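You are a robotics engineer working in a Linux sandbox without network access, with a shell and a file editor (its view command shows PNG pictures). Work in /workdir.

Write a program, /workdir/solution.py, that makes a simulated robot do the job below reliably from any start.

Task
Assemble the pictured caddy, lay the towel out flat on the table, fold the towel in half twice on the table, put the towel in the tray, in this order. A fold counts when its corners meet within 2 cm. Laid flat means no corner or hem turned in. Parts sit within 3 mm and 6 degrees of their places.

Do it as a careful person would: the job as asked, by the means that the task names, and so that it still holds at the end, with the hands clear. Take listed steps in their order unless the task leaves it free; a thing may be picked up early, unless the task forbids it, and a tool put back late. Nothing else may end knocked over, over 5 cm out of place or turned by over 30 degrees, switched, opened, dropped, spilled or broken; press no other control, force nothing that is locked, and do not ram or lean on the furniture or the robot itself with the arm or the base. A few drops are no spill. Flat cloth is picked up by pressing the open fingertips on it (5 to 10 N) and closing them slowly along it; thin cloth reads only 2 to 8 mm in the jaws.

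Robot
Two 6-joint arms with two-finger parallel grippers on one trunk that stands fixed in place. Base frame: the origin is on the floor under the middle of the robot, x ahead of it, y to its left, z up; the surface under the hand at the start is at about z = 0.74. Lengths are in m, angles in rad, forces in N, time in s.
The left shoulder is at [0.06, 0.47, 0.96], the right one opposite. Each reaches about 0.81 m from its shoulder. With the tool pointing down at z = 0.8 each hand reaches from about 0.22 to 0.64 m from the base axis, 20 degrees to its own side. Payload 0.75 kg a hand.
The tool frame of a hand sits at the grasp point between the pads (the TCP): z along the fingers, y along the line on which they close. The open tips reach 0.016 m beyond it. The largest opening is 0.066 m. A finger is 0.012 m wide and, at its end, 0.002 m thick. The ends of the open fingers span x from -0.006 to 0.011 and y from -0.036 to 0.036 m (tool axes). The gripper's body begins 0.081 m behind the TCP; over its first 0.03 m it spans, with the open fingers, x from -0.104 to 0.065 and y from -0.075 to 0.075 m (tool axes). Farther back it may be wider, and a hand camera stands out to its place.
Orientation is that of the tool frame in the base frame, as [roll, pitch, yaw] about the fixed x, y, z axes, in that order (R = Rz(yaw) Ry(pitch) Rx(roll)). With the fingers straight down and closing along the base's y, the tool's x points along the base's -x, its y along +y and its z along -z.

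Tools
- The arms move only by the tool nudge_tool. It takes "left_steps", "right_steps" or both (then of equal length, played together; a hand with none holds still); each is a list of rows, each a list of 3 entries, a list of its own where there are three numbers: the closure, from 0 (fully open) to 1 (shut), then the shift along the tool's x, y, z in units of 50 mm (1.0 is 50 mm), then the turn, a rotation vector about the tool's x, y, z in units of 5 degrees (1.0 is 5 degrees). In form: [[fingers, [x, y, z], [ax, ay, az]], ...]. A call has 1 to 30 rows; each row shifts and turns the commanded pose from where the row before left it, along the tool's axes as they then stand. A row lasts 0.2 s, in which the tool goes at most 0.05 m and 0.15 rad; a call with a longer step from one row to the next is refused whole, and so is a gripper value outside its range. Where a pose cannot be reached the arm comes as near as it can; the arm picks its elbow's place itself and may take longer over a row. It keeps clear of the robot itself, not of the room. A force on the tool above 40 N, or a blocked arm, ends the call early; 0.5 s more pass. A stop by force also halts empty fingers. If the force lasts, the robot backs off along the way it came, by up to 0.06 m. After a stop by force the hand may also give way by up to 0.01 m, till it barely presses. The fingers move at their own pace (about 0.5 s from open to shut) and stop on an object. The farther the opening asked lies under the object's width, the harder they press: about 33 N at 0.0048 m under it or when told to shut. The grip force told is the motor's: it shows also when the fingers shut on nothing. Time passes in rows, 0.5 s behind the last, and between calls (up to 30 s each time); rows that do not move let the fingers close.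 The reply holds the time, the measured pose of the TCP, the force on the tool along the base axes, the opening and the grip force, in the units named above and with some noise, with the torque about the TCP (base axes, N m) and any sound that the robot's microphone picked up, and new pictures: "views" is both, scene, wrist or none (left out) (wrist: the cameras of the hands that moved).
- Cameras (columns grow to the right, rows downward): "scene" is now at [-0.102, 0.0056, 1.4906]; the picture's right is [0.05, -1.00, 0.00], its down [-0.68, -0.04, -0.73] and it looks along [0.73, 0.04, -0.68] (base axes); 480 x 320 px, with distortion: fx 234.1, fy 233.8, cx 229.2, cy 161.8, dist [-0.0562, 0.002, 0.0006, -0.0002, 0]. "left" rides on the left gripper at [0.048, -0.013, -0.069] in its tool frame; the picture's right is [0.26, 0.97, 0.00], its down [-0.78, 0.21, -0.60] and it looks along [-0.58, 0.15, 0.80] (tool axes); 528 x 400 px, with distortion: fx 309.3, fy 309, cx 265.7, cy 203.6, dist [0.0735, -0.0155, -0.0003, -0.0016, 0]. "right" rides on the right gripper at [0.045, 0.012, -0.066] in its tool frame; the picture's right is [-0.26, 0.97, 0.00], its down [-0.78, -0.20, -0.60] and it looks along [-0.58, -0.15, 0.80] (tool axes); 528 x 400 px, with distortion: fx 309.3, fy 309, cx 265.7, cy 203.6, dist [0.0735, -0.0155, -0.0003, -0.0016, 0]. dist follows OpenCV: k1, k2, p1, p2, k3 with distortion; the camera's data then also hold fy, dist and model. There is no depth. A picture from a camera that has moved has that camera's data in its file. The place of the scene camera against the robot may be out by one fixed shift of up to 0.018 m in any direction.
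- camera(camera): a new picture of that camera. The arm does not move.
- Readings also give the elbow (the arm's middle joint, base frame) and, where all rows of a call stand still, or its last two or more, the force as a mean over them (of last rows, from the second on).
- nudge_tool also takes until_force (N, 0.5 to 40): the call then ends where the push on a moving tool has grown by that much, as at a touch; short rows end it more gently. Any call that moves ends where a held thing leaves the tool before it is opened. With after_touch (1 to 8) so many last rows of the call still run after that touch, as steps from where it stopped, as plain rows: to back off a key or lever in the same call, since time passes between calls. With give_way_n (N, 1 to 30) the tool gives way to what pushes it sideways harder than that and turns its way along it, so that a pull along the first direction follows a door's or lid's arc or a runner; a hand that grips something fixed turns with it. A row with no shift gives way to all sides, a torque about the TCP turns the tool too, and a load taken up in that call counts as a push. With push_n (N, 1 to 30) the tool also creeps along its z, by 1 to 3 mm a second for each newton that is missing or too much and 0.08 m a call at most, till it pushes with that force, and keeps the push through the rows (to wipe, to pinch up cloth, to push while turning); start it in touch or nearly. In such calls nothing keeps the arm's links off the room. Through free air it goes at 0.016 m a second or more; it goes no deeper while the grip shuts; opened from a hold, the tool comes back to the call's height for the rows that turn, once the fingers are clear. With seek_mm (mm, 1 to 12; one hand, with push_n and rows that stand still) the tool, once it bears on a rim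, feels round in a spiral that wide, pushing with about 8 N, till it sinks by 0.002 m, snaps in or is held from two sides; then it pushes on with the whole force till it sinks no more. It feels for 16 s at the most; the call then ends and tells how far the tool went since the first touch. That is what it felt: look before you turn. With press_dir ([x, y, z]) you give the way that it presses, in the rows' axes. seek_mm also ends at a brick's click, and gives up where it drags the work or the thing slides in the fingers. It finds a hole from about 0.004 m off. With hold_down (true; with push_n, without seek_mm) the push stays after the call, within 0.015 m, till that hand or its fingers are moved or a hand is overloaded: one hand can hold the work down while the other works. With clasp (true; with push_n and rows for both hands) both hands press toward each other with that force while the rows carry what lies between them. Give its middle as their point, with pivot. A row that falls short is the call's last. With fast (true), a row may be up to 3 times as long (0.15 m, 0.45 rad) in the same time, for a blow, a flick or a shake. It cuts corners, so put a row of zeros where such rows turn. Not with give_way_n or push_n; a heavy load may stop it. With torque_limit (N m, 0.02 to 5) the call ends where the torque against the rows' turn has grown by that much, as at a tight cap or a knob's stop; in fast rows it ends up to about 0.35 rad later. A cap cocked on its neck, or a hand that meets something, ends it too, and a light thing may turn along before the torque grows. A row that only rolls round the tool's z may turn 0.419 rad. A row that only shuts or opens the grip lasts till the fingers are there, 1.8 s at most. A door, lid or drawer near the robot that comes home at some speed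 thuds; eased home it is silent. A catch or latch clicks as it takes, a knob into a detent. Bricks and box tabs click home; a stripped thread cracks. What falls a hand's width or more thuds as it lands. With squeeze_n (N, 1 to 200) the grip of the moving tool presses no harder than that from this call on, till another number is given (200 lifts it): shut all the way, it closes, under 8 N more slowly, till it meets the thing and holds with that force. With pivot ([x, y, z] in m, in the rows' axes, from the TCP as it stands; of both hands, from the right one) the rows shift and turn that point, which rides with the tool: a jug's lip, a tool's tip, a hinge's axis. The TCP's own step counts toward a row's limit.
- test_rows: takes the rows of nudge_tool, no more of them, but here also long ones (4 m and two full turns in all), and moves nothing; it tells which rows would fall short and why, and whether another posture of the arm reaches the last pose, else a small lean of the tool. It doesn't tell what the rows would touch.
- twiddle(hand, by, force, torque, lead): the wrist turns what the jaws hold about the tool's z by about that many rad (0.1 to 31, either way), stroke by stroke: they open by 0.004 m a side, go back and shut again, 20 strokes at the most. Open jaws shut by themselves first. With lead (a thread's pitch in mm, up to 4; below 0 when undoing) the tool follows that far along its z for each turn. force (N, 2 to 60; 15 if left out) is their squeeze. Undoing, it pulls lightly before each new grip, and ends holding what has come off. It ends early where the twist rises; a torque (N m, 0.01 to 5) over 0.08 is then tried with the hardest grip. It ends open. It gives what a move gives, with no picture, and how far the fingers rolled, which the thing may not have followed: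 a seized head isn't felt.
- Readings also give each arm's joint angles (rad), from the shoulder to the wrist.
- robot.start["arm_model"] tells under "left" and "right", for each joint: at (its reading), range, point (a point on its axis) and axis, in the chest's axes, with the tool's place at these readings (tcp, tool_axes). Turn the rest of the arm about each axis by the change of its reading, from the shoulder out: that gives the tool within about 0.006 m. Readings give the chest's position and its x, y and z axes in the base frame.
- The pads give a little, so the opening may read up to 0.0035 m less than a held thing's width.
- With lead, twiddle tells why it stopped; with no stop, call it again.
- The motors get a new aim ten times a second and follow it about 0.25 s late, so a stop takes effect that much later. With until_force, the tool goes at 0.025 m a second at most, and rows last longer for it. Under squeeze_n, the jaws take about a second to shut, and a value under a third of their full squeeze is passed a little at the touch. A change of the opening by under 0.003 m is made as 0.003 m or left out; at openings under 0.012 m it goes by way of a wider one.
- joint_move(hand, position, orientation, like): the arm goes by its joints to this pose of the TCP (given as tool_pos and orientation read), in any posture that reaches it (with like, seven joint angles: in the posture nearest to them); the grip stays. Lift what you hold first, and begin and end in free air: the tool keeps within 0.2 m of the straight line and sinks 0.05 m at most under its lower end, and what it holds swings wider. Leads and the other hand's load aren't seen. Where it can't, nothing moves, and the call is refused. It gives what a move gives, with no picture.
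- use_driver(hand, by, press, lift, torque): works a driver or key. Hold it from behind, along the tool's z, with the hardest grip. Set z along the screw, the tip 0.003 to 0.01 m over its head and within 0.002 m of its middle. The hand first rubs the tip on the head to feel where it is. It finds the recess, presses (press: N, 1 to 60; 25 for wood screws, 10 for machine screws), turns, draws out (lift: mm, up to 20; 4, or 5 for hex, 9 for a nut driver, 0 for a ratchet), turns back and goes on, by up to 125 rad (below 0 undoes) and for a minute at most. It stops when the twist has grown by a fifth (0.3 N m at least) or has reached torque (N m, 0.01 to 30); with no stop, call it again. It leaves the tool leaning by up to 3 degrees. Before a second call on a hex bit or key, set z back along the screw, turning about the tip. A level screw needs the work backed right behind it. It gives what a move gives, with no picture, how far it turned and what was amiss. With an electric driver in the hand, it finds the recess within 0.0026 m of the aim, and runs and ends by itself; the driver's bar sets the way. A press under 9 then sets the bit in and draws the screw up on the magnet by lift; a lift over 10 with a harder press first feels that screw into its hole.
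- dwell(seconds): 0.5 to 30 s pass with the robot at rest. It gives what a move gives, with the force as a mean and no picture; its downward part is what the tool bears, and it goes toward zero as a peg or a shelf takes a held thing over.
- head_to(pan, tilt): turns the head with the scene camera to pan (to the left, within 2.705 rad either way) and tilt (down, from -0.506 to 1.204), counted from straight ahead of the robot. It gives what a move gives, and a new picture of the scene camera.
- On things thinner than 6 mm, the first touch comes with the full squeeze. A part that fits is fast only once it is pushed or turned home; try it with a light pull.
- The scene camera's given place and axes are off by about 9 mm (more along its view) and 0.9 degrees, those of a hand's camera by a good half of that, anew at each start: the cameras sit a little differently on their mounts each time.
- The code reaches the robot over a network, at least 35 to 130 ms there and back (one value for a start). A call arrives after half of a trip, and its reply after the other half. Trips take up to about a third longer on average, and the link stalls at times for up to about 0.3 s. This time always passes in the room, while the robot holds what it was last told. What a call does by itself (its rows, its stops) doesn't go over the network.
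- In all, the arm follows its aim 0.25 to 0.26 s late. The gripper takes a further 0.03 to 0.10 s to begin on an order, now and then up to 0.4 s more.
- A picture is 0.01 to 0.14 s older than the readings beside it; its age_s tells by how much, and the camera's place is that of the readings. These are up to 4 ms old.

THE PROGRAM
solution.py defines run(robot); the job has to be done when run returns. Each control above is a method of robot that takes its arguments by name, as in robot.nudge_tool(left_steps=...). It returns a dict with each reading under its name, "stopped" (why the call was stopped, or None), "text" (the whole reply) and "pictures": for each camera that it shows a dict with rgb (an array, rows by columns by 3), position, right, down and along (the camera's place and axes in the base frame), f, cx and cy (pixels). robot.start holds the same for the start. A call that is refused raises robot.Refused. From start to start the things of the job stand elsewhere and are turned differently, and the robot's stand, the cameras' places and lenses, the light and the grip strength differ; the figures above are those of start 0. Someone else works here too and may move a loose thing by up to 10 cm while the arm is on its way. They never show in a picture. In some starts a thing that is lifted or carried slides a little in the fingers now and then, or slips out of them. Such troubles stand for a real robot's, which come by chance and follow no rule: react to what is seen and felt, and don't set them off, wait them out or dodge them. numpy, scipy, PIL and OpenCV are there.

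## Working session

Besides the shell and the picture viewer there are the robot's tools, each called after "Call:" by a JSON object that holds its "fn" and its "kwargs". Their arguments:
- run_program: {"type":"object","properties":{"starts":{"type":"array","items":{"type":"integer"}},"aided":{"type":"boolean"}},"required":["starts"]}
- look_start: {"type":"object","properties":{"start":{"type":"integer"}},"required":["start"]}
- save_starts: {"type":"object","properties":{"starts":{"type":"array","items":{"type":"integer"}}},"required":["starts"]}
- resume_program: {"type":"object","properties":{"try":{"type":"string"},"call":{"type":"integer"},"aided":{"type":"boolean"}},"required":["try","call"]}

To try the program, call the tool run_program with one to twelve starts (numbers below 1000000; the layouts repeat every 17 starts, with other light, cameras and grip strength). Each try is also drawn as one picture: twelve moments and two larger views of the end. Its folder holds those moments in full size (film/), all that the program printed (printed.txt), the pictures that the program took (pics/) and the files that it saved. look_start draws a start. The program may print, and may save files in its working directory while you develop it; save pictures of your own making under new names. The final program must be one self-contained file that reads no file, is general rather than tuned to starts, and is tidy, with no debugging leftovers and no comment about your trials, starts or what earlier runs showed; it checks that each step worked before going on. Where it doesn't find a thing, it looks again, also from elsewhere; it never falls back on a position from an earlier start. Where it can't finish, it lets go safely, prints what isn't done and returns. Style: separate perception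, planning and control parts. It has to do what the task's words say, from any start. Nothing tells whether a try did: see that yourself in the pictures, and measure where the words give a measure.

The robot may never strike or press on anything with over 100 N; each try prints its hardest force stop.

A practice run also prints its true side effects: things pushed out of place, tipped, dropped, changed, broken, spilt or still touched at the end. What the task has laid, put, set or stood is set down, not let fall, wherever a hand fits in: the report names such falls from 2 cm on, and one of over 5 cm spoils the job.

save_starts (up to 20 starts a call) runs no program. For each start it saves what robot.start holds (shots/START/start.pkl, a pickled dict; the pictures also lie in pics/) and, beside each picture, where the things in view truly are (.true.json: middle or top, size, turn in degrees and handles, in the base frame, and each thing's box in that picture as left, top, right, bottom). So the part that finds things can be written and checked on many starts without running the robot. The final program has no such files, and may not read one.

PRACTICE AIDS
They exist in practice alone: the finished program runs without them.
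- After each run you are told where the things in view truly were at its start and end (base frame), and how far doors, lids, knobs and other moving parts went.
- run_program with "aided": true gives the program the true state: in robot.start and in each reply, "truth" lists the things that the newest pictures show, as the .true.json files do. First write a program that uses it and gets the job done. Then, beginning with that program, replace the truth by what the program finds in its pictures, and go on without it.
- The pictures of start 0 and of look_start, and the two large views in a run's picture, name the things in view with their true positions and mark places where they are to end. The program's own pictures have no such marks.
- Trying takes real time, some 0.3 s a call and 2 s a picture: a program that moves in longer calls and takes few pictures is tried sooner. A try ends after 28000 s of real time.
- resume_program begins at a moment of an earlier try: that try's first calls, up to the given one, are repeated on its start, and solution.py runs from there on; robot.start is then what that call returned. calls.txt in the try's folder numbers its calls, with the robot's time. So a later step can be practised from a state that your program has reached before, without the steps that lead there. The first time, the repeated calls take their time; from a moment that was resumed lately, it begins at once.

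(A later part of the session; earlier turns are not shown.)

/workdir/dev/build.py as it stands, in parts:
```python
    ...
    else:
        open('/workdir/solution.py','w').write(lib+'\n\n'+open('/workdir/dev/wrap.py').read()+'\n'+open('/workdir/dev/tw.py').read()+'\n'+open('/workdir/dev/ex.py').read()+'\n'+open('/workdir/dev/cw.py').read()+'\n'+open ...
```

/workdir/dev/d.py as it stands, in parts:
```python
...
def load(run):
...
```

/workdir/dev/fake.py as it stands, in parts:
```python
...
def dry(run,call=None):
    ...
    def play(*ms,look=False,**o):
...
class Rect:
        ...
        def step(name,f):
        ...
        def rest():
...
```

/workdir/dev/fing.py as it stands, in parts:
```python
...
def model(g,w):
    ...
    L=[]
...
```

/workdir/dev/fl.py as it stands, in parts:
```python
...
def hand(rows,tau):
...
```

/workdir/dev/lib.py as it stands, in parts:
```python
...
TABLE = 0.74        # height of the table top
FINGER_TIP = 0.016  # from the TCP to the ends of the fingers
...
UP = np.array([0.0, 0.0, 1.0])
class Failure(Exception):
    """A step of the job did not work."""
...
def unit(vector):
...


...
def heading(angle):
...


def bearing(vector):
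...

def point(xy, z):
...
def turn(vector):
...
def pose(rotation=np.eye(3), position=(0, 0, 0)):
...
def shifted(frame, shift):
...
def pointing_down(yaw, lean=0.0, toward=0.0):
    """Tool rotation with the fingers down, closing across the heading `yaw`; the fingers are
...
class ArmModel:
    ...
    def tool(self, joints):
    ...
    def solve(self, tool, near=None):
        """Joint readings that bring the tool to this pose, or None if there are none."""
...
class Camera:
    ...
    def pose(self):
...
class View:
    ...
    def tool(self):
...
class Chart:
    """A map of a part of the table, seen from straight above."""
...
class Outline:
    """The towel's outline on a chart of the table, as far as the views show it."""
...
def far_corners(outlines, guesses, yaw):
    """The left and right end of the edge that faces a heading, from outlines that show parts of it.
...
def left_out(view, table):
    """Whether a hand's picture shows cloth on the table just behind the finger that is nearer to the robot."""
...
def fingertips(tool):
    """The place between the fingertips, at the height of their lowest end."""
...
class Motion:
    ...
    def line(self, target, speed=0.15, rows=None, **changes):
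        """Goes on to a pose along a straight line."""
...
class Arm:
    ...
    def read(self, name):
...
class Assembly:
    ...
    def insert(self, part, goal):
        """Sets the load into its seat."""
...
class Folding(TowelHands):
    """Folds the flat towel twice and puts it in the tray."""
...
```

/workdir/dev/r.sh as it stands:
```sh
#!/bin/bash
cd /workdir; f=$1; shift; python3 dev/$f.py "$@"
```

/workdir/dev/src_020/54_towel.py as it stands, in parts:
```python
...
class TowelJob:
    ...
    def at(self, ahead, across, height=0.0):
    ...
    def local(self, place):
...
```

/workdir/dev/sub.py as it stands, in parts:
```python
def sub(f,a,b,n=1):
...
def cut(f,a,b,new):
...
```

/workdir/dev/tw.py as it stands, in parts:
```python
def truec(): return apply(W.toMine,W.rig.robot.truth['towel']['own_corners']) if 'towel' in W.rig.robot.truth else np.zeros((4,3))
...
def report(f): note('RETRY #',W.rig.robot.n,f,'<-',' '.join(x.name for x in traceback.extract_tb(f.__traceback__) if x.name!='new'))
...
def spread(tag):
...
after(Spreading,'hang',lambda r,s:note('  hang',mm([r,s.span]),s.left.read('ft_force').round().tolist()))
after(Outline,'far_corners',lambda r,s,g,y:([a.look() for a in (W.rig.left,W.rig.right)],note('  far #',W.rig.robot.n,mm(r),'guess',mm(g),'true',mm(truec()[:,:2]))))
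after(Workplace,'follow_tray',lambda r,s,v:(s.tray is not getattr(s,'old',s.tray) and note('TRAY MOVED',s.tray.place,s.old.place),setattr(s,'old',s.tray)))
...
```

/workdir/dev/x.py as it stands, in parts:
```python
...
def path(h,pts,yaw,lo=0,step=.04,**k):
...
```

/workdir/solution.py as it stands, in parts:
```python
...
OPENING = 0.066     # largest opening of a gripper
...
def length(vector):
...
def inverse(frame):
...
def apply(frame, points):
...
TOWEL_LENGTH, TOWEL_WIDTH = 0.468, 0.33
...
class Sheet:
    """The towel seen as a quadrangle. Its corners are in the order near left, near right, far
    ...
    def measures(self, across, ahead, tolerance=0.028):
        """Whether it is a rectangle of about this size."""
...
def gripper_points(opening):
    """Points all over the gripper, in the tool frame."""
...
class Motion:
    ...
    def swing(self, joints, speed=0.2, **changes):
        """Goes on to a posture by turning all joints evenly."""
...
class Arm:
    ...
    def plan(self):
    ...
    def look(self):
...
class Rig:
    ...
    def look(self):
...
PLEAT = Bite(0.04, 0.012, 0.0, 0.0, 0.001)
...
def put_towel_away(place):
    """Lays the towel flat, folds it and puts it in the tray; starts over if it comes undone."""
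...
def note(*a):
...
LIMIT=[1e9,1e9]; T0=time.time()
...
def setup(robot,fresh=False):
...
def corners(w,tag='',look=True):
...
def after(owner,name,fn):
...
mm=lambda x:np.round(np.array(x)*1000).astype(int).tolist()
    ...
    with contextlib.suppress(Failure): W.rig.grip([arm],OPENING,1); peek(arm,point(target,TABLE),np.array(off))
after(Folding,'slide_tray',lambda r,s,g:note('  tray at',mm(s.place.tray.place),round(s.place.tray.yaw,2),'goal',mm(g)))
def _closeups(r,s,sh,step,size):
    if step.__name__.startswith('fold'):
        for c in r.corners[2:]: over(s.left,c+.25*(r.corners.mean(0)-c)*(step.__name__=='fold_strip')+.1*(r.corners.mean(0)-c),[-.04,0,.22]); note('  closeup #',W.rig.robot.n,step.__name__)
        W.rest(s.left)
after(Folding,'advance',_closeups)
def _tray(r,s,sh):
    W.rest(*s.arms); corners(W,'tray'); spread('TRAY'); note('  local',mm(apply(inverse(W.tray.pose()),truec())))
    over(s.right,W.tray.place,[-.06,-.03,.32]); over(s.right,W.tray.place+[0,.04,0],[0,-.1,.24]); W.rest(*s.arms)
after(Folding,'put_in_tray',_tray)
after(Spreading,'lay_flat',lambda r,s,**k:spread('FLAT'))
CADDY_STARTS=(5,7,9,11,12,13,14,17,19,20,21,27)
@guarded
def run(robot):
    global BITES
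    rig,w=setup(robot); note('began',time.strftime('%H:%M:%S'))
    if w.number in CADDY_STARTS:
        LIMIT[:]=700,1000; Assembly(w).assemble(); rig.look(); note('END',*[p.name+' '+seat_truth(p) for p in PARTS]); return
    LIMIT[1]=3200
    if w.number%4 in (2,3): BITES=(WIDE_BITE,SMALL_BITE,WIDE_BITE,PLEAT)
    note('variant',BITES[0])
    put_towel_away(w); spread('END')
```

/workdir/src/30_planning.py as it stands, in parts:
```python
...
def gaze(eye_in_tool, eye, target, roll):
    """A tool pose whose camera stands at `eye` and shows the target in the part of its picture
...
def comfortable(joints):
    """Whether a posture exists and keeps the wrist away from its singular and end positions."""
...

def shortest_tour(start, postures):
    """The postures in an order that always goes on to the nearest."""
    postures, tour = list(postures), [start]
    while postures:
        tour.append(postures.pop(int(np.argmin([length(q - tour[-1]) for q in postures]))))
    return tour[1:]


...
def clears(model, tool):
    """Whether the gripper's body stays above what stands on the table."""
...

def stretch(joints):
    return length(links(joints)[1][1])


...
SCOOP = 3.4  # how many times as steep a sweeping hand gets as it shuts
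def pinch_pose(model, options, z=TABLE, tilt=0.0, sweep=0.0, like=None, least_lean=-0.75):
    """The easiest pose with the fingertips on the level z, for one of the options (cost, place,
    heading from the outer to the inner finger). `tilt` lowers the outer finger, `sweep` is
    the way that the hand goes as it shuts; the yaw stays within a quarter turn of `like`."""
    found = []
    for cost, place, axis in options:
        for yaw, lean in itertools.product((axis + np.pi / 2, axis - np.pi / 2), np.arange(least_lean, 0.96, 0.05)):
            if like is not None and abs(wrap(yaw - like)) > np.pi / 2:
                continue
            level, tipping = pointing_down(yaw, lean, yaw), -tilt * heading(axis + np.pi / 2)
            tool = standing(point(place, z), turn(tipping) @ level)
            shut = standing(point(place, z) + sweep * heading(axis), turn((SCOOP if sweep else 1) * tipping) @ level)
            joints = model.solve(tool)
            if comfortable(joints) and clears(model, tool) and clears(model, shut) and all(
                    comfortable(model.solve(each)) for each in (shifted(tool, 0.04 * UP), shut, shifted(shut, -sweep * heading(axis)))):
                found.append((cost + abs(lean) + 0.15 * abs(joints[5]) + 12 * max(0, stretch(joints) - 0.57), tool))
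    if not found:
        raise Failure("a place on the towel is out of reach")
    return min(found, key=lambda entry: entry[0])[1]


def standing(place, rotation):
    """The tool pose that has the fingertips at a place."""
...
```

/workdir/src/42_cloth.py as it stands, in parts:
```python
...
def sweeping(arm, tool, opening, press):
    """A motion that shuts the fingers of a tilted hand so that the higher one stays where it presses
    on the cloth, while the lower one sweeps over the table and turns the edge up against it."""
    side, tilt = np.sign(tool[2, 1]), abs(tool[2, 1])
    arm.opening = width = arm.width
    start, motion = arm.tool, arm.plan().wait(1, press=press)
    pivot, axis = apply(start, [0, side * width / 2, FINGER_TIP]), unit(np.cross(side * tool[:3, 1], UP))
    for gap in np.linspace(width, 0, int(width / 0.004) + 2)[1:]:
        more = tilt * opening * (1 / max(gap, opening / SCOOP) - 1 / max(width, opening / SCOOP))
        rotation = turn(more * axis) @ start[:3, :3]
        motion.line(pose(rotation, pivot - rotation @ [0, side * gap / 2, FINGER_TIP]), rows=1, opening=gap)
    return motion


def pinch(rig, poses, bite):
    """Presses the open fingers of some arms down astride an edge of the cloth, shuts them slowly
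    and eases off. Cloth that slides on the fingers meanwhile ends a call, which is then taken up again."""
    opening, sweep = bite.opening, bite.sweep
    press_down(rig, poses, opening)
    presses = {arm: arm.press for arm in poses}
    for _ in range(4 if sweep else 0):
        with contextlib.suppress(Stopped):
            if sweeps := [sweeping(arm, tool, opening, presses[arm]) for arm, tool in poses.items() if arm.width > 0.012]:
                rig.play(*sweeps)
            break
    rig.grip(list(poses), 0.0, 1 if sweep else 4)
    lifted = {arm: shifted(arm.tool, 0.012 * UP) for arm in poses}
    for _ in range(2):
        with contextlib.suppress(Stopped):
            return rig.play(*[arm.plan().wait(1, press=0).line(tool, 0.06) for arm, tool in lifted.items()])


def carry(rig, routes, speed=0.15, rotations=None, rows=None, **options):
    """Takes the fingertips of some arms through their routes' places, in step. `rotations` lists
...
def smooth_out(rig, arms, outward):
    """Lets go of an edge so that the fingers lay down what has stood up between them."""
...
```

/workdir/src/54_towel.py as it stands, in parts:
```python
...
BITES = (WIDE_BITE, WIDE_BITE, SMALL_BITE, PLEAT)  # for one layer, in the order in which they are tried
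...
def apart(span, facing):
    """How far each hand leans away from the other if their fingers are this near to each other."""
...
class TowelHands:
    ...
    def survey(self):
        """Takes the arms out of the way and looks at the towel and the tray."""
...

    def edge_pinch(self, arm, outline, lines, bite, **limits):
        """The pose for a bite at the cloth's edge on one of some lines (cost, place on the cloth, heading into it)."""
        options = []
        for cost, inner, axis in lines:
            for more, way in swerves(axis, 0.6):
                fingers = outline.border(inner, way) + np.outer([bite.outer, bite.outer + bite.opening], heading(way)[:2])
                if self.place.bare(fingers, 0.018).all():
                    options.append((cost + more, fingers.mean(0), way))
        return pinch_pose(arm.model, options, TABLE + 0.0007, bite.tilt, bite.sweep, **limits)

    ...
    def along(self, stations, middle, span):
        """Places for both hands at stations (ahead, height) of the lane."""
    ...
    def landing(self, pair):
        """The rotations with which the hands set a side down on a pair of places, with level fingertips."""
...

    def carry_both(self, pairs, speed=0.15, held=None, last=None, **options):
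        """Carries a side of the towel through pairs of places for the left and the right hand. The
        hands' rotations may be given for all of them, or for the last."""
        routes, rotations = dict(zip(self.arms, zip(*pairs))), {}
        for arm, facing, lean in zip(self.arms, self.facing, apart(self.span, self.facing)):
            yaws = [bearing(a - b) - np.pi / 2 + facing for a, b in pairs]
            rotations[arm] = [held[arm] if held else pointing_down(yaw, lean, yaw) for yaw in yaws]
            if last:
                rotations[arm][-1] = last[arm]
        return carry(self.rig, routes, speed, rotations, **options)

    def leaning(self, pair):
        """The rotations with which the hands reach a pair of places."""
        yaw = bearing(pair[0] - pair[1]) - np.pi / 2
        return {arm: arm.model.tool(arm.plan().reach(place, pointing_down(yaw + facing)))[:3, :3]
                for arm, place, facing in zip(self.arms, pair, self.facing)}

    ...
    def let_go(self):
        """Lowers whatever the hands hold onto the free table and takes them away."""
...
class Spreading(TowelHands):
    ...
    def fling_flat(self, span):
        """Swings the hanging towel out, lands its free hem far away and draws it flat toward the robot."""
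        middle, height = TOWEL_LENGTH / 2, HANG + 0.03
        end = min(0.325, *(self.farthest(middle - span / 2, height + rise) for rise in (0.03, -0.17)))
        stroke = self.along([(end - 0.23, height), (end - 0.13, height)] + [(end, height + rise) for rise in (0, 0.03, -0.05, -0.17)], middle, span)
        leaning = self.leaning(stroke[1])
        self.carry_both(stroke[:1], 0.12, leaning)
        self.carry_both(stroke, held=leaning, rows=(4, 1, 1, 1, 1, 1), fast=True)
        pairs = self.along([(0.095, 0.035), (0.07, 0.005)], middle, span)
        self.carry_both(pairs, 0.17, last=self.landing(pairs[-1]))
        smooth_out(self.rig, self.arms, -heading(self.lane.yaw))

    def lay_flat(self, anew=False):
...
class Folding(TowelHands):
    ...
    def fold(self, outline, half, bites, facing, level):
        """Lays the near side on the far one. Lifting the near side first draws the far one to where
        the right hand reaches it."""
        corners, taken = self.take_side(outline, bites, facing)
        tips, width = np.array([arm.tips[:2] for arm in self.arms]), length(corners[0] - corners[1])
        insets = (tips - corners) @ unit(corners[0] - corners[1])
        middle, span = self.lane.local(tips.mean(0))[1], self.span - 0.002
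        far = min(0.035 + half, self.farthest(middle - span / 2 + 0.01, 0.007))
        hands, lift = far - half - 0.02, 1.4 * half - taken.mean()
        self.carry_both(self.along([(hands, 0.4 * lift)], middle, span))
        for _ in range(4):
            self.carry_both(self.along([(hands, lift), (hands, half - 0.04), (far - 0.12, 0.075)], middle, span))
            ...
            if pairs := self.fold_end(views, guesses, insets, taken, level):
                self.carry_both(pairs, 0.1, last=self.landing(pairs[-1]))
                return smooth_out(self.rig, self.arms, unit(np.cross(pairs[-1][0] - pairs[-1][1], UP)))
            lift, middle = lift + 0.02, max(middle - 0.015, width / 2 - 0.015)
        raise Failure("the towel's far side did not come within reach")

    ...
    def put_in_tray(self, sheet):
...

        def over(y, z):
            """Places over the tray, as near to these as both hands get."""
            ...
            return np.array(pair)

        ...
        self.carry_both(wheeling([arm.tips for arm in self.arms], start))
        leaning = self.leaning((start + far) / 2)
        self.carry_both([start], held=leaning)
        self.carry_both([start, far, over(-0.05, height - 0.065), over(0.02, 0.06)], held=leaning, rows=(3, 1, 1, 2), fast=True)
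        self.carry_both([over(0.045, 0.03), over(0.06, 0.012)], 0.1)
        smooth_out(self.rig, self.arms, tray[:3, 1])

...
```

```bash
cd /workdir; python3 - <<'E'
import sys; sys.path.insert(0,'dev')
from sub import sub,cut
f='src/54_towel.py'
cut(f,'    def carry_both(','    def leaning(','''    def carry_both(self, pairs, speed=0.15, given=None, **options):
        """Carries a side of the towel through pairs of places for the left and the right hand. The
        hands' rotations at some of them may be given, by their index."""
        routes, rotations = dict(zip(self.arms, zip(*pairs))), {}
        for arm, facing, lean in zip(self.arms, self.facing, apart(self.span, self.facing)):
            yaws = [bearing(a - b) - np.pi / 2 + facing for a, b in pairs]
            rotations[arm] = [pointing_down(yaw, lean, yaw) for yaw in yaws]
            for index, both in (given or {}).items():
                rotations[arm][index] = both[arm]
        return carry(self.rig, routes, speed, rotations, **options)

    def set_down(self, pairs, speed, outward):
        """Carries a side of the towel down to the last pair of places and leaves it there."""
        self.carry_both(pairs, speed, {-1: self.landing(pairs[-1])})
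        smooth_out(self.rig, self.arms, outward)

''')
sub(f,'''        leaning = self.leaning(stroke[1])
        self.carry_both(stroke[:1], 0.12, leaning)
        self.carry_both(stroke, held=leaning, rows=(4, 1, 1, 1, 1, 1), fast=True)
        pairs = self.along([(0.095, 0.035), (0.07, 0.005)], middle, span)
        self.carry_both(pairs, 0.17, last=self.landing(pairs[-1]))
        smooth_out(self.rig, self.arms, -heading(self.lane.yaw))
''','''        leaning = {0: self.leaning(stroke[1])}
        self.carry_both(stroke[:1], 0.12, leaning)
        self.carry_both(stroke, given=leaning, rows=(4, 1, 1, 1, 1, 1), fast=True)
        self.set_down(self.along([(0.095, 0.035), (0.07, 0.005)], middle, span), 0.17, -heading(self.lane.yaw))
''')
sub(f,'''                self.carry_both(pairs, 0.1, last=self.landing(pairs[-1]))
                return smooth_out(self.rig, self.arms, unit(np.cross(pairs[-1][0] - pairs[-1][1], UP)))
''','''                return self.set_down(pairs, 0.1, unit(np.cross(pairs[-1][0] - pairs[-1][1], UP)))
''')
sub(f,'''        leaning = self.leaning((start + far) / 2)
        self.carry_both([start], held=leaning)
        self.carry_both([start, far, over(-0.05, height - 0.065), over(0.02, 0.06)], held=leaning, rows=(3, 1, 1, 2), fast=True)
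''','''        leaning = self.leaning((start + far) / 2)
        self.carry_both([start], given={0: leaning})
        self.carry_both([start, far, over(-0.05, height - 0.065), over(0.02, 0.06)], given=dict.fromkeys(range(4), leaning),
                        rows=(3, 1, 1, 2), fast=True)
''')
f='src/30_planning.py'
sub(f,'''def stretch(joints):''','''def usable(model, tool):
    return comfortable(model.solve(tool)) and clears(model, tool)


def stretch(joints):''')
cut(f,"            shut = standing(","    if not found:\n        raise Failure(\"a place on the towel",'''            ends = [standing(point(place, z) + sweep * heading(axis), turn(steeper * tipping) @ level)
                    for steeper in np.linspace(1, SCOOP, 4 if sweep else 1)]
            if all(usable(model, each) for each in (tool, shifted(tool, 0.04 * UP), ends[0])):
                joints, cramped = model.solve(tool), sum(not usable(model, end) for end in ends[1:])
                found.append((cost + abs(lean) + 0.15 * abs(joints[5]) + 12 * max(0, stretch(joints) - 0.57) + 0.2 * cramped, tool))
''')
f='src/42_cloth.py'
cut(f,"    for gap in np.linspace(width, 0,","def pinch(rig",'''    rotation = start[:3, :3]
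    for gap in np.linspace(width, 0, int(width / 0.004) + 2)[1:]:
        more = tilt * opening * (1 / max(gap, opening / SCOOP) - 1 / max(width, opening / SCOOP))
        steeper, same = (pose(each, pivot - each @ [0, side * gap / 2, FINGER_TIP]) for each in (turn(more * axis) @ start[:3, :3], rotation))
        motion.line(reached := steeper if usable(arm.model, steeper) else same, rows=1, opening=gap)
        rotation = reached[:3, :3]
    return motion


''')
E
python3 dev/build.py; dev/r.sh t95 15 3 8 4 1 16; dev/r.sh fake 1 15 3 16 4 8 | grep -v -E "slide|laydown|side ok|hem ok|tray[LR]"
```

```text
== 15 [ 0.242 -0.117] 0.16
   strip -0.1 ['lr', 'lr', 'lr', 'lr', 'lr', 'lr']
   strip 0 ['lr', 'lr', 'lr', 'lr', 'lr', 'lr']
   strip 0.1 ['-r', 'lr', 'lr', 'lr', 'lr', 'lr']
   packet -0.1 ['lr', 'lr', 'lr', 'lr', 'lr', 'lr']
   packet 0 ['lr', 'lr', 'lr', 'lr', 'lr', 'lr']
   packet 0.1 ['-r', 'lr', 'lr', 'lr', 'lr', 'lr']
== 3 [0.247 0.1  ] 0.0
   strip -0.1 ['lr', 'lr', 'lr', 'lr', 'lr', 'lr']
   strip 0 ['lr', 'lr', 'lr', 'lr', 'lr', 'lr']
   strip 0.1 ['-r', 'lr', 'lr', 'lr', 'lr', 'lr']
   packet -0.1 ['lr', 'lr', 'lr', 'lr', 'l-', 'l-']
   packet 0 ['lr', 'lr', 'lr', 'l-', 'l-', 'l-']
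   packet 0.1 ['-r', 'lr', 'l-', 'l-', 'l-', 'l-']
== 8 [0.251 0.034] 0.03
   strip -0.1 ['lr', 'lr', 'lr', 'lr', 'lr', 'lr']
   strip 0 ['lr', 'lr', 'lr', 'lr', 'lr', 'lr']
   strip 0.1 ['-r', 'lr', 'lr', 'lr', 'lr', 'lr']
   packet -0.1 ['lr', 'lr', 'lr', 'lr', 'lr', 'lr']
   packet 0 ['lr', 'lr', 'lr', 'lr', 'lr', 'lr']
   packet 0.1 ['-r', 'lr', 'lr', 'lr', 'lr', 'lr']
== 4 [0.245 0.084] 0.0
   strip -0.1 ['lr', 'lr', 'lr', 'lr', 'lr', 'lr']
   strip 0 ['lr', 'lr', 'lr', 'lr', 'lr', 'lr']
   strip 0.1 ['-r', 'lr', 'lr', 'lr', 'lr', 'lr']
   packet -0.1 ['lr', 'lr', 'lr', 'l-', 'l-', 'l-']
   packet 0 ['lr', 'lr', 'lr', 'l-', 'l-', 'l-']
   packet 0.1 ['-r', 'lr', 'lr', 'l-', 'l-', 'l-']
== 1 [0.294 0.035] 0.0
   strip -0.1 ['lr', 'lr', 'lr', 'lr', 'lr', 'lr']
   strip 0 ['lr', 'lr', 'lr', 'lr', 'lr', 'lr']
   strip 0.1 ['-r', 'lr', 'lr', 'lr', 'lr', 'lr']
   packet -0.1 ['lr', 'lr', 'lr', 'lr', 'lr', 'l-']
   packet 0 ['lr', 'lr', 'lr', 'lr', 'lr', 'l-']
   packet 0.1 ['-r', 'lr', 'lr', 'lr', 'lr', 'lr']
== 16 [ 0.295 -0.071] 0.1
   strip -0.1 ['lr', 'lr', 'lr', 'lr', 'lr', 'lr']
   strip 0 ['lr', 'lr', 'lr', 'lr', 'lr', 'lr']
   strip 0.1 ['-r', 'lr', 'lr', 'lr', 'lr', 'lr']
   packet -0.1 ['lr', 'lr', 'lr', 'lr', 'lr', 'lr']
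   packet 0 ['lr', 'lr', 'lr', 'lr', 'lr', 'lr']
   packet 0.1 ['-r', 'lr', 'lr', 'lr', 'lr', 'lr']
== 1
   jump right 0.64 5 10 [ 0.9   0.62  0.75 -0.04  0.91 -0.71] [ 0.77  0.79  0.74 -0.07  0.27 -0.82] [0.489 0.052 1.08 ]
   jump left 0.31 0 11 [ 0.04  0.81  0.74 -0.08  1.59  1.59] [ 0.04  0.67  1.05 -0.08  1.42  1.59] [0.621 0.483 0.91 ]
      wipe [0.025, 0.025]
   fling ok 17 [([0.045, 0.45], 0), ([0.045, 0.018], 11)]
      wipe [0.025, 0]
   fold1 ok 22 [([0.209, 0.458], 0), ([0.184, 0.05], 46)]
   turn ok 24 [([0.42, 0.107], 49), ([0.075, 0.047], 15)]
      wipe [0.025, 0.01]
   fold2 ok 34 [([0.261, 0.156], 0), ([0.246, 0.034], 46)]
   packet ok 16 [([0.195, 0.216], 0), ([0.075, 0.1], 29)]
    shift [-0.001  0.01   0.   ] gap 0.07856675256854989
   jump left 0.39 8 13 [-0.72  0.4   2.31  1.05  0.38 -0.23] [-0.76  0.41  2.35  1.4   0.42 -0.62] [0.363 0.282 0.743]
   jump left 0.64 0 12 [-0.74  0.36  2.34  1.28  0.43 -0.47] [-0.66  0.31  2.27  0.71  0.4   0.16] [0.37  0.282 0.758]
      wipe [0.025, 0.025]
   tray ok 30 [([0.125, -0.119], 29), ([0.308, -0.076], 30)]
     in tray [array([-0.106,  0.085,  0.064]), array([0.082, 0.085, 0.064])]
== 15
      wipe [0.025, 0.025]
   fling ok 17 [([0.045, 0.45], 0), ([0.045, 0.018], 0)]
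      wipe [0.025, 0.025]
   fold1 ok 21 [([0.209, 0.458], 0), ([0.209, 0.05], 0)]
   turn ok 15 [([0.44, 0.218], 41), ([0.09, 0.207], 13)]
      wipe [0.025, 0.025]
   fold2 ok 26 [([0.27, 0.331], 0), ([0.27, 0.209], 50)]
   packet ok 16 [([0.195, 0.318], 0), ([0.075, 0.202], 29)]
    shift [-0.01  0.1   0.  ] gap 0.09282226611209929
   jump left 0.47 0 11 [-0.93  0.34  2.29  0.73  0.35  0.02] [-0.84  0.3   2.23  0.33  0.42  0.5 ] [0.314 0.233 0.758]
      wipe [0.025, 0.025]
   tray ok 29 [([0.156, 0.017], 29), ([0.34, -0.009], 14)]
     in tray [array([-0.105,  0.085,  0.064]), array([0.081, 0.085, 0.064])]
== 3
   jump right 0.63 5 10 [ 0.97  0.66  0.73  0.04  0.84 -0.56] [ 0.83  0.86  0.67  0.03  0.22 -0.69] [0.442 0.119 1.08 ]
      wipe [0.025, 0.025]
   fling ok 17 [([0.045, 0.45], 0), ([0.045, 0.018], 23)]
   jump left 0.45 0 4 [0.06 0.18 2.59 0.7  0.36 0.91] [0.14 0.05 2.61 0.33 0.44 1.36] [0.298 0.538 0.755]
      wipe [0.025, 0.01]
   fold1 ok 22 [([0.209, 0.458], 0), ([0.194, 0.05], 46)]
   turn ok 16 [([0.44, 0.058], 33), ([0.09, 0.047], 26)]
      wipe [0.025, 0.01]
   fold2 ok 34 [([0.216, 0.156], 0), ([0.201, 0.034], 46)]
   packet ok 16 [([0.195, 0.216], 0), ([0.075, 0.1], 40)]
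    shift [0. 0. 0.] gap 0.09213310071070552
   jump left 0.39 7 13 [-0.67  0.28  2.55  1.15  0.31 -0.28] [-0.72  0.29  2.58  1.49  0.35 -0.67] [0.31  0.348 0.743]
   jump left 0.67 0 12 [-0.7   0.23  2.57  1.3   0.35 -0.45] [-0.6   0.17  2.51  0.73  0.32  0.22] [0.319 0.348 0.758]
      wipe [0.025, 0.025]
   tray ok 30 [([0.146, -0.073], 5), ([0.324, -0.124], 28)]
     in tray [array([-0.105,  0.085,  0.064]), array([0.081, 0.085, 0.064])]
== 16
   jump left 0.3 0 11 [-0.19  0.81  0.75  0.05  1.55  1.37] [-0.19  0.68  1.05  0.05  1.38  1.36] [0.621 0.379 0.91 ]
      wipe [0.025, 0.025]
   fling ok 17 [([0.045, 0.45], 0), ([0.045, 0.018], 0)]
      wipe [0.025, 0.025]
   fold1 ok 22 [([0.209, 0.458], 0), ([0.209, 0.05], 19)]
   turn ok 24 [([0.42, 0.207], 49), ([0.075, 0.147], 14)]
      wipe [0.025, 0.018]
   fold2 ok 34 [([0.266, 0.256], 0), ([0.259, 0.134], 48)]
   packet ok 16 [([0.195, 0.272], 0), ([0.075, 0.156], 29)]
    shift [-0.006  0.06   0.   ] gap 0.10472535978964365
   jump left 0.37 8 13 [-0.85  0.45  2.21  1.06  0.37 -0.24] [-0.89  0.46  2.25  1.4   0.41 -0.6 ] [0.364 0.233 0.743]
   jump left 0.58 0 12 [-0.88  0.42  2.24  1.29  0.42 -0.48] [-0.81  0.37  2.17  0.77  0.42  0.1 ] [0.37  0.233 0.758]
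      wipe [0.025, 0.025]
   tray ok 29 [([0.101, -0.042], 31), ([0.288, -0.064], 11)]
     in tray [array([-0.106,  0.085,  0.064]), array([0.082, 0.085, 0.064])]
== 4
      wipe [0.025, 0.025]
   fling ok 17 [([0.045, 0.45], 0), ([0.045, 0.018], 17)]
   jump left 0.41 0 4 [-0.05  0.18  2.6   0.77  0.38  0.83] [0.03 0.04 2.61 0.43 0.45 1.25] [0.299 0.522 0.755]
      wipe [0.025, 0.018]
   fold1 ok 22 [([0.209, 0.458], 0), ([0.202, 0.05], 46)]
   turn ok 16 [([0.44, 0.058], 36), ([0.09, 0.047], 23)]
      wipe [0.025, 0.01]
   fold2 ok 34 [([0.241, 0.156], 0), ([0.226, 0.034], 46)]
   packet ok 16 [([0.195, 0.216], 0), ([0.075, 0.1], 35)]
    shift [0. 0. 0.] gap 0.07602848194351872
   jump left 0.61 0 11 [-0.73  0.24  2.49  0.98  0.36 -0.05] [-0.62  0.18  2.42  0.46  0.4   0.56] [0.32  0.332 0.758]
      wipe [0.025, 0.025]
   tray ok 30 [([0.071, -0.095], 5), ([0.255, -0.072], 21)]
     in tray [array([-0.105,  0.085,  0.064]), array([0.081, 0.085, 0.064])]
== 8
      wipe [0.025, 0.025]
   fling ok 17 [([0.045, 0.45], 0), ([0.045, 0.018], 6)]
      wipe [0.025, 0.025]
   fold1 ok 22 [([0.209, 0.458], 0), ([0.209, 0.05], 36)]
   turn ok 16 [([0.44, 0.088], 44), ([0.09, 0.077], 18)]
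      wipe [0.025, 0.01]
   fold2 ok 27 [([0.261, 0.201], 0), ([0.246, 0.079], 46)]
   packet ok 16 [([0.195, 0.216], 0), ([0.075, 0.1], 29)]
    shift [0. 0. 0.] gap 0.08245458398369537
   jump left 0.34 8 13 [-0.84  0.35  2.42  1.15  0.41 -0.46] [-0.89  0.37  2.45  1.44  0.47 -0.81] [0.32  0.282 0.743]
   jump left 0.59 0 12 [-0.87  0.32  2.45  1.33  0.47 -0.66] [-0.77  0.25  2.39  0.83  0.41 -0.07] [0.326 0.282 0.758]
      wipe [0.025, 0.025]
   tray ok 31 [([0.112, -0.107], 20), ([0.294, -0.074], 18)]
     in tray [array([-0.105,  0.085,  0.064]), array([0.081, 0.085, 0.064])]
```

```bash
cd /workdir; cat > dev/t97.py <<'E'
# left_out on all multi-layer pinches; far_corners on the views before release of folds
from d import *
import re
bad='0:222r 10:279r 2:361r 2:372r 2:384r 2:360l 2:383l 26:210r 8:204r'.split()
ims=[]
for run in sorted(d.split('/')[-1] for d in glob.glob('/workdir/runs/051_*')):
    rig,V,T=load(run); txt=open(f'/workdir/runs/{run}/notes.txt').read(); f=Folding(rig.w)
    for m in re.finditer(r'pinch # (\d+) (.) \[(32|40), -6\] at \[(-?\d+), (-?\d+)\].* w (\S+) c (.*)',txt):
        n=int(m[1]); side={'l':'left','r':'right'}[m[2]]; v=[v for v in V[side] if v.call<=n][-1]; key=f'{run[9:]}:{n}{m[2]}'
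        print(key,m[3],m[6],left_out(v,rig.w),'BAD'*(key in bad))
    for m in re.finditer(r'far # (\d+) (.*) guess (.*) true (.*)',txt):
        n=int(m[1]); r,g,t=[np.array(eval(x))/1000 for x in m.groups()[1:]]; O=[]
        vs=[[v for v in V[s] if v.call<=n][-1] for s in ('left','right')]
        for v in vs:
            tips=fingertips(v.tool())
            try: O.append(Outline([v],Chart(tips+[.025,-.16,0],tips+[.17,.16,0],.001),rig.w))
            except Failure as e: print(e)
        try: c=far_corners(O,g,f.lane.yaw); print('  far',n,[np.round(1000*(x-t[np.linalg.norm(t-x,axis=1).argmin()])) for x in c],'old',[np.round(1000*(x-t[np.linalg.norm(t-x,axis=1).argmin()])) for x in r],'hands',[np.round(1000*(fingertips(v.tool())-point(x,TABLE))) for v,x in zip(vs,r)])
        except Failure as e: print('  far',n,e)
E
dev/r.sh t97
```

```text
0:221l 32 0.0026 False 
0:222r 32 0.0024 True BAD
0:275l 40 0.004 False 
0:276r 40 0.0043 False 
  far 189 [array([-2.,  0.]), array([16., -2.])] old [array([0., 0.]), array([21., -2.])] hands [array([-125.,  -26.,   73.]), array([-142.,    6.,   77.])]
  far 229 [array([ -8., 159.]), array([ 5., -0.])] old [array([ -5., 159.]), array([4., 1.])] hands [array([-125.,  -42.,   76.]), array([-136.,    1.,   79.])]
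  far 235 [array([ -5., 156.]), array([ 0., -3.])] old [array([-15., 158.]), array([4., 0.])] hands [array([-117.,  -55.,   78.]), array([-131.,  -12.,   80.])]
  far 241 [array([-18., 155.]), array([ 1., -2.])] old [array([-23., 156.]), array([3., 1.])] hands [array([-91., -65.,  76.]), array([-114.,  -25.,   79.])]
  far 206 [array([ 3., -1.]), array([1., 5.])] old [array([2., 6.]), array([ 5., 12.])] hands [array([-132.,  -29.,   74.]), array([-139.,    5.,   75.])]
10:278l 32 0.0021 False 
10:279r 32 0.0021 True BAD
  far 227 [array([7., 1.]), array([ 12., -12.])] old [array([9., 3.]), array([ 14., -10.])] hands [array([-133.,  -29.,   77.]), array([-142.,    2.,   78.])]
16:340l 32 0.0027 False 
16:341r 32 0.002 False 
  far 300 [array([ 3., -2.]), array([  7., -11.])] old [array([3., 2.]), array([ 7., -7.])] hands [array([-130.,  -28.,   77.]), array([-136.,   -5.,   73.])]
2:321l 32 0.0027 False 
2:322r 32 0.0027 False 
2:360l 40 0.0027 True BAD
2:361r 40 0.003 False BAD
2:371l 40 0.0033 False 
2:372r 40 0.0024 False BAD
2:383l 40 0.003 True BAD
2:384r 40 0.0018 False BAD
  far 288 [array([6., 4.]), array([ 3., -2.])] old [array([4., 8.]), array([14.,  2.])] hands [array([-135.,  -14.,   75.]), array([-133.,   20.,   79.])]
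  far 329 [array([ -8., 156.]), array([ 21., -11.])] old [array([ -3., 155.]), array([10., -2.])] hands [array([-129.,  -25.,   76.]), array([-141.,   22.,   79.])]
26:165l 32 0.0027 False 
26:166r 32 0.0024 False 
26:209l 40 0.0038 False 
26:210r 40 0.0038 True BAD
  far 135 [array([ 9., -2.]), array([ 4., -0.])] old [array([7., 8.]), array([10.,  9.])] hands [array([-123.,  -32.,   73.]), array([-147.,    2.,   70.])]
  far 173 [array([ -1., 166.]), array([ 8., -4.])] old [array([ -2., 166.]), array([ 5., -3.])] hands [array([-137.,  -40.,   77.]), array([-145.,    4.,   73.])]
6:448l 32 0.0027 False 
6:449r 32 0.0021 False 
  far 112 [array([ 5., -2.]), array([3., 7.])] old [array([4., 7.]), array([14., 17.])] hands [array([-120.,  -33.,   75.]), array([-139.,    3.,   79.])]
  far 403 [array([ 7., 14.]), array([ 2., -2.])] old [array([ 4., 17.]), array([5., 0.])] hands [array([-125.,  -14.,   75.]), array([-131.,    8.,   70.])]
8:203l 32 0.0024 False 
8:204r 32 0.0017 True BAD
  far 169 [array([ 6., -6.]), array([0., 7.])] old [array([8., 8.]), array([12., 21.])] hands [array([-115.,  -39.,   75.]), array([-149.,   -9.,   80.])]
  far 211 [array([ 10., 159.]), array([ -3., -13.])] old [array([ 10., 166.]), array([13., -7.])] hands [array([-142.,  -19.,   78.]), array([-147.,   23.,   81.])]
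```

```bash
cd /workdir; python3 - <<'E'
import sys; sys.path.insert(0,'dev')
from sub import sub,cut
sub('src/30_planning.py','def shortest_tour(','''def viewing(model, eye_in_tool, target, start):
    """The posture nearest to `start` from which the hand's camera looks down on a place as steeply as it can."""
    homeward = unit(point(model.shoulder[:2, 3] - target[:2], 0))
    for back in np.arange(0, 0.3, 0.02):
        postures = [model.solve(gaze(eye_in_tool, target + back * homeward + 0.19 * UP, target, roll)) for roll in np.linspace(-2, 2, 9)]
        if postures := [joints for joints in postures if comfortable(joints) and stretch(joints) < 0.595]:
            return min(postures, key=lambda joints: length(joints - start))
    raise Failure("no posture from which to look")


def shortest_tour(''')
sub('src/54_towel.py','    def edge_pinch(','''    def look_down(self, arm, places):
        """Close views of some places on the table."""
        views = []
        for place in places:
            joints = viewing(arm.model, arm.camera.pose(), point(place, TABLE), arm.joints)
            views += self.rig.play(arm.plan().swing(joints, 0.25, opening=OPENING), look=True)
        return views

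    def edge_pinch(''')
f='dev/tw.py'
sub(f,"""after(Outline,'far_corners',lambda r,s,g,y:([a.look() for a in (W.rig.left,W.rig.right)],note('  far #',W.rig.robot.n,mm(r),'guess',mm(g),'true',mm(truec()[:,:2]))))""",
"""after(globals(),'far_corners',lambda r,o,g,y:note('  far #',W.rig.robot.n,mm(r),'guess',mm(g),'true',mm(truec()[:,:2])))
after(globals(),'left_out',lambda r,v,t:note('  left_out #',W.rig.robot.n,r))
after(Folding,'turn_strip',lambda r,s,sh:r and (spread('DONE turn_strip'),note('  strip',mm([s.lane.local(c) for c in r.corners]))))
after(Folding,'turn_round',lambda r,s,*a:note('MOVE drag',round(np.degrees(a[3]))))""")
open('dev/exp/w10.py','w').write('''after(Folding,'slide_tray',lambda r,s,g:note('  tray at',mm(s.place.tray.place),round(s.place.tray.yaw,2),'goal',mm(g)))
def closeups(s,arm,places,tag):
    try:
        for p in places: s.look_down(arm,[p]); note('  closeup #',W.rig.robot.n,tag)
    except Failure as e: note('no closeup',e)
    W.rest(arm)
def inward(sh,idx,by=.03): return [sh.corners[i]+by*1.4*unit(sh.corners.mean(0)-sh.corners[i]) for i in idx]
def _advance(s,sheet,step,size):
    for _ in range(3):
        try: step(sheet)
        except Failure as failure: report(failure); s.let_go()
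        before,sheet=sheet,Sheet(s.survey()); spread('DONE '+step.__name__)
        if sheet.measures(*size,.045):
            if step.__name__!='turn_packet': closeups(s,s.left,inward(sheet,(3,2)) if step.__name__=='fold_sheet' else inward(sheet,(2,))+[sheet.corners.mean(0)],step.__name__)
            return sheet
        if not sheet.measures(*before.sides[:2]): break
    raise Failure('the towel does not lie as it should')
Folding.advance=_advance
def _tray(r,s,sh):
    W.rest(*s.arms); corners(W,'tray'); spread('TRAY'); note('  local',mm(apply(inverse(W.tray.pose()),truec())))
    closeups(s,s.right,[W.tray.place,truec().mean(0)],'tray')
after(Folding,'put_in_tray',_tray)
FL=[0]
after(Spreading,'fling_flat',lambda *a:FL.__setitem__(0,FL[0]+1))
_flat=Sheet.flat
Sheet.flat=property(lambda s:(note('  strict',_flat.fget(s)),_flat.fget(s) or FL[0]>=2 and s.measures(TOWEL_LENGTH,TOWEL_WIDTH,.026) or FL[0]>=4 and s.measures(TOWEL_LENGTH,TOWEL_WIDTH,.04))[1])
def _laid(r,s,**k):
    spread('FLAT'); FL[0]=1; closeups(s,s.left,inward(Sheet(r),(0,3,2,1),.02),'flat')
after(Spreading,'lay_flat',_laid)
@guarded
def run(robot):
    global BITES,SMALL_BITE,WIDE_BITE
    rig,w=setup(robot); note('began',time.strftime('%H:%M:%S'))
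    LIMIT[1]=2400; inset=.036 if w.number in (1,2,6,10,15,22) else .027
    SMALL_BITE,WIDE_BITE=[b._replace(insets=(inset,inset)) for b in (SMALL_BITE,WIDE_BITE)]; BITES=(WIDE_BITE,WIDE_BITE,SMALL_BITE,PLEAT)
    note('variant',BITES[0])
    for _ in range(5):
        try: put_towel_away(w); spread('END')
        except Failure as e: report(e)
''')
E
python3 dev/build.py w10; python3 -c "
import ast,sys; ast.parse(open('solution.py').read()); exec(open('solution.py').read()); print('ok')"; cat > dev/t98.py <<'E'
from fake import *
for n in sys.argv[1:]:
    rig,w=dry(sorted(glob.glob(f'/workdir/runs/0[2-4]?_start{n}'))[-1].split('/')[-1]); F=Folding(w); lane=F.lane; L,R=F.arms; print('==',n)
    for a,p in [(L,lane.at(*x)) for x in ((.065,.45),(.355,.45),(.355,.02),(.065,.02),(.2,.03),(.1,.1))]+[(R,w.tray.place),(R,w.tray.place+[.1,.08,0]),(R,w.tray.place+[-.1,.08,0])]:
        q0=a.joints; F.look_down(a,[p]); e=(a.tool@a.camera.pose())[:3,3]; low=min(apply(a.model.tool(q),gripper_points(OPENING))[:,2].min() for q in np.linspace(q0,a.joints,10))
        print(a.side[0],np.round((e-p)*1000),round(low-TABLE,3),end='; ')
    print(rig.time)
E
dev/r.sh t98 1 15 3
```

```text
ok
== 1
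l [ -0.   0. 190.] 0.091; l [ -0.   0. 190.] 0.091; l [-33.  23. 190.] 0.079; l [  0.  -0. 190.] 0.086; l [  0.  -0. 190.] 0.091; l [ -0.  -0. 190.] 0.091; r [  0.   0. 190.] 0.092; r [-16. -11. 190.] 0.084; r [ -0.  -0. 190.] 0.087; 25.2
== 15
l [  0.  -0. 190.] 0.093; l [ -0.   0. 190.] 0.093; l [-69.  73. 190.] 0.08; l [  0.   0. 190.] 0.082; l [-11.  16. 190.] 0.089; l [  0.  -0. 190.] 0.089; r [ -0.   0. 190.] 0.081; r [  0.  -0. 190.] 0.079; r [  0.  -0. 190.] 0.081; 25.200000000000003
== 3
l [  0.  -0. 190.] 0.098; l [ -0.   0. 190.] 0.098; l [ -0.   0. 190.] 0.097; l [ -0.   0. 190.] 0.098; l [  0.   0. 190.] 0.098; l [ -0.   0. 190.] 0.098; r [  0.   0. 190.] 0.085; r [-15. -14. 190.] 0.079; r [  0.   0. 190.] 0.082; 25.599999999999998
```

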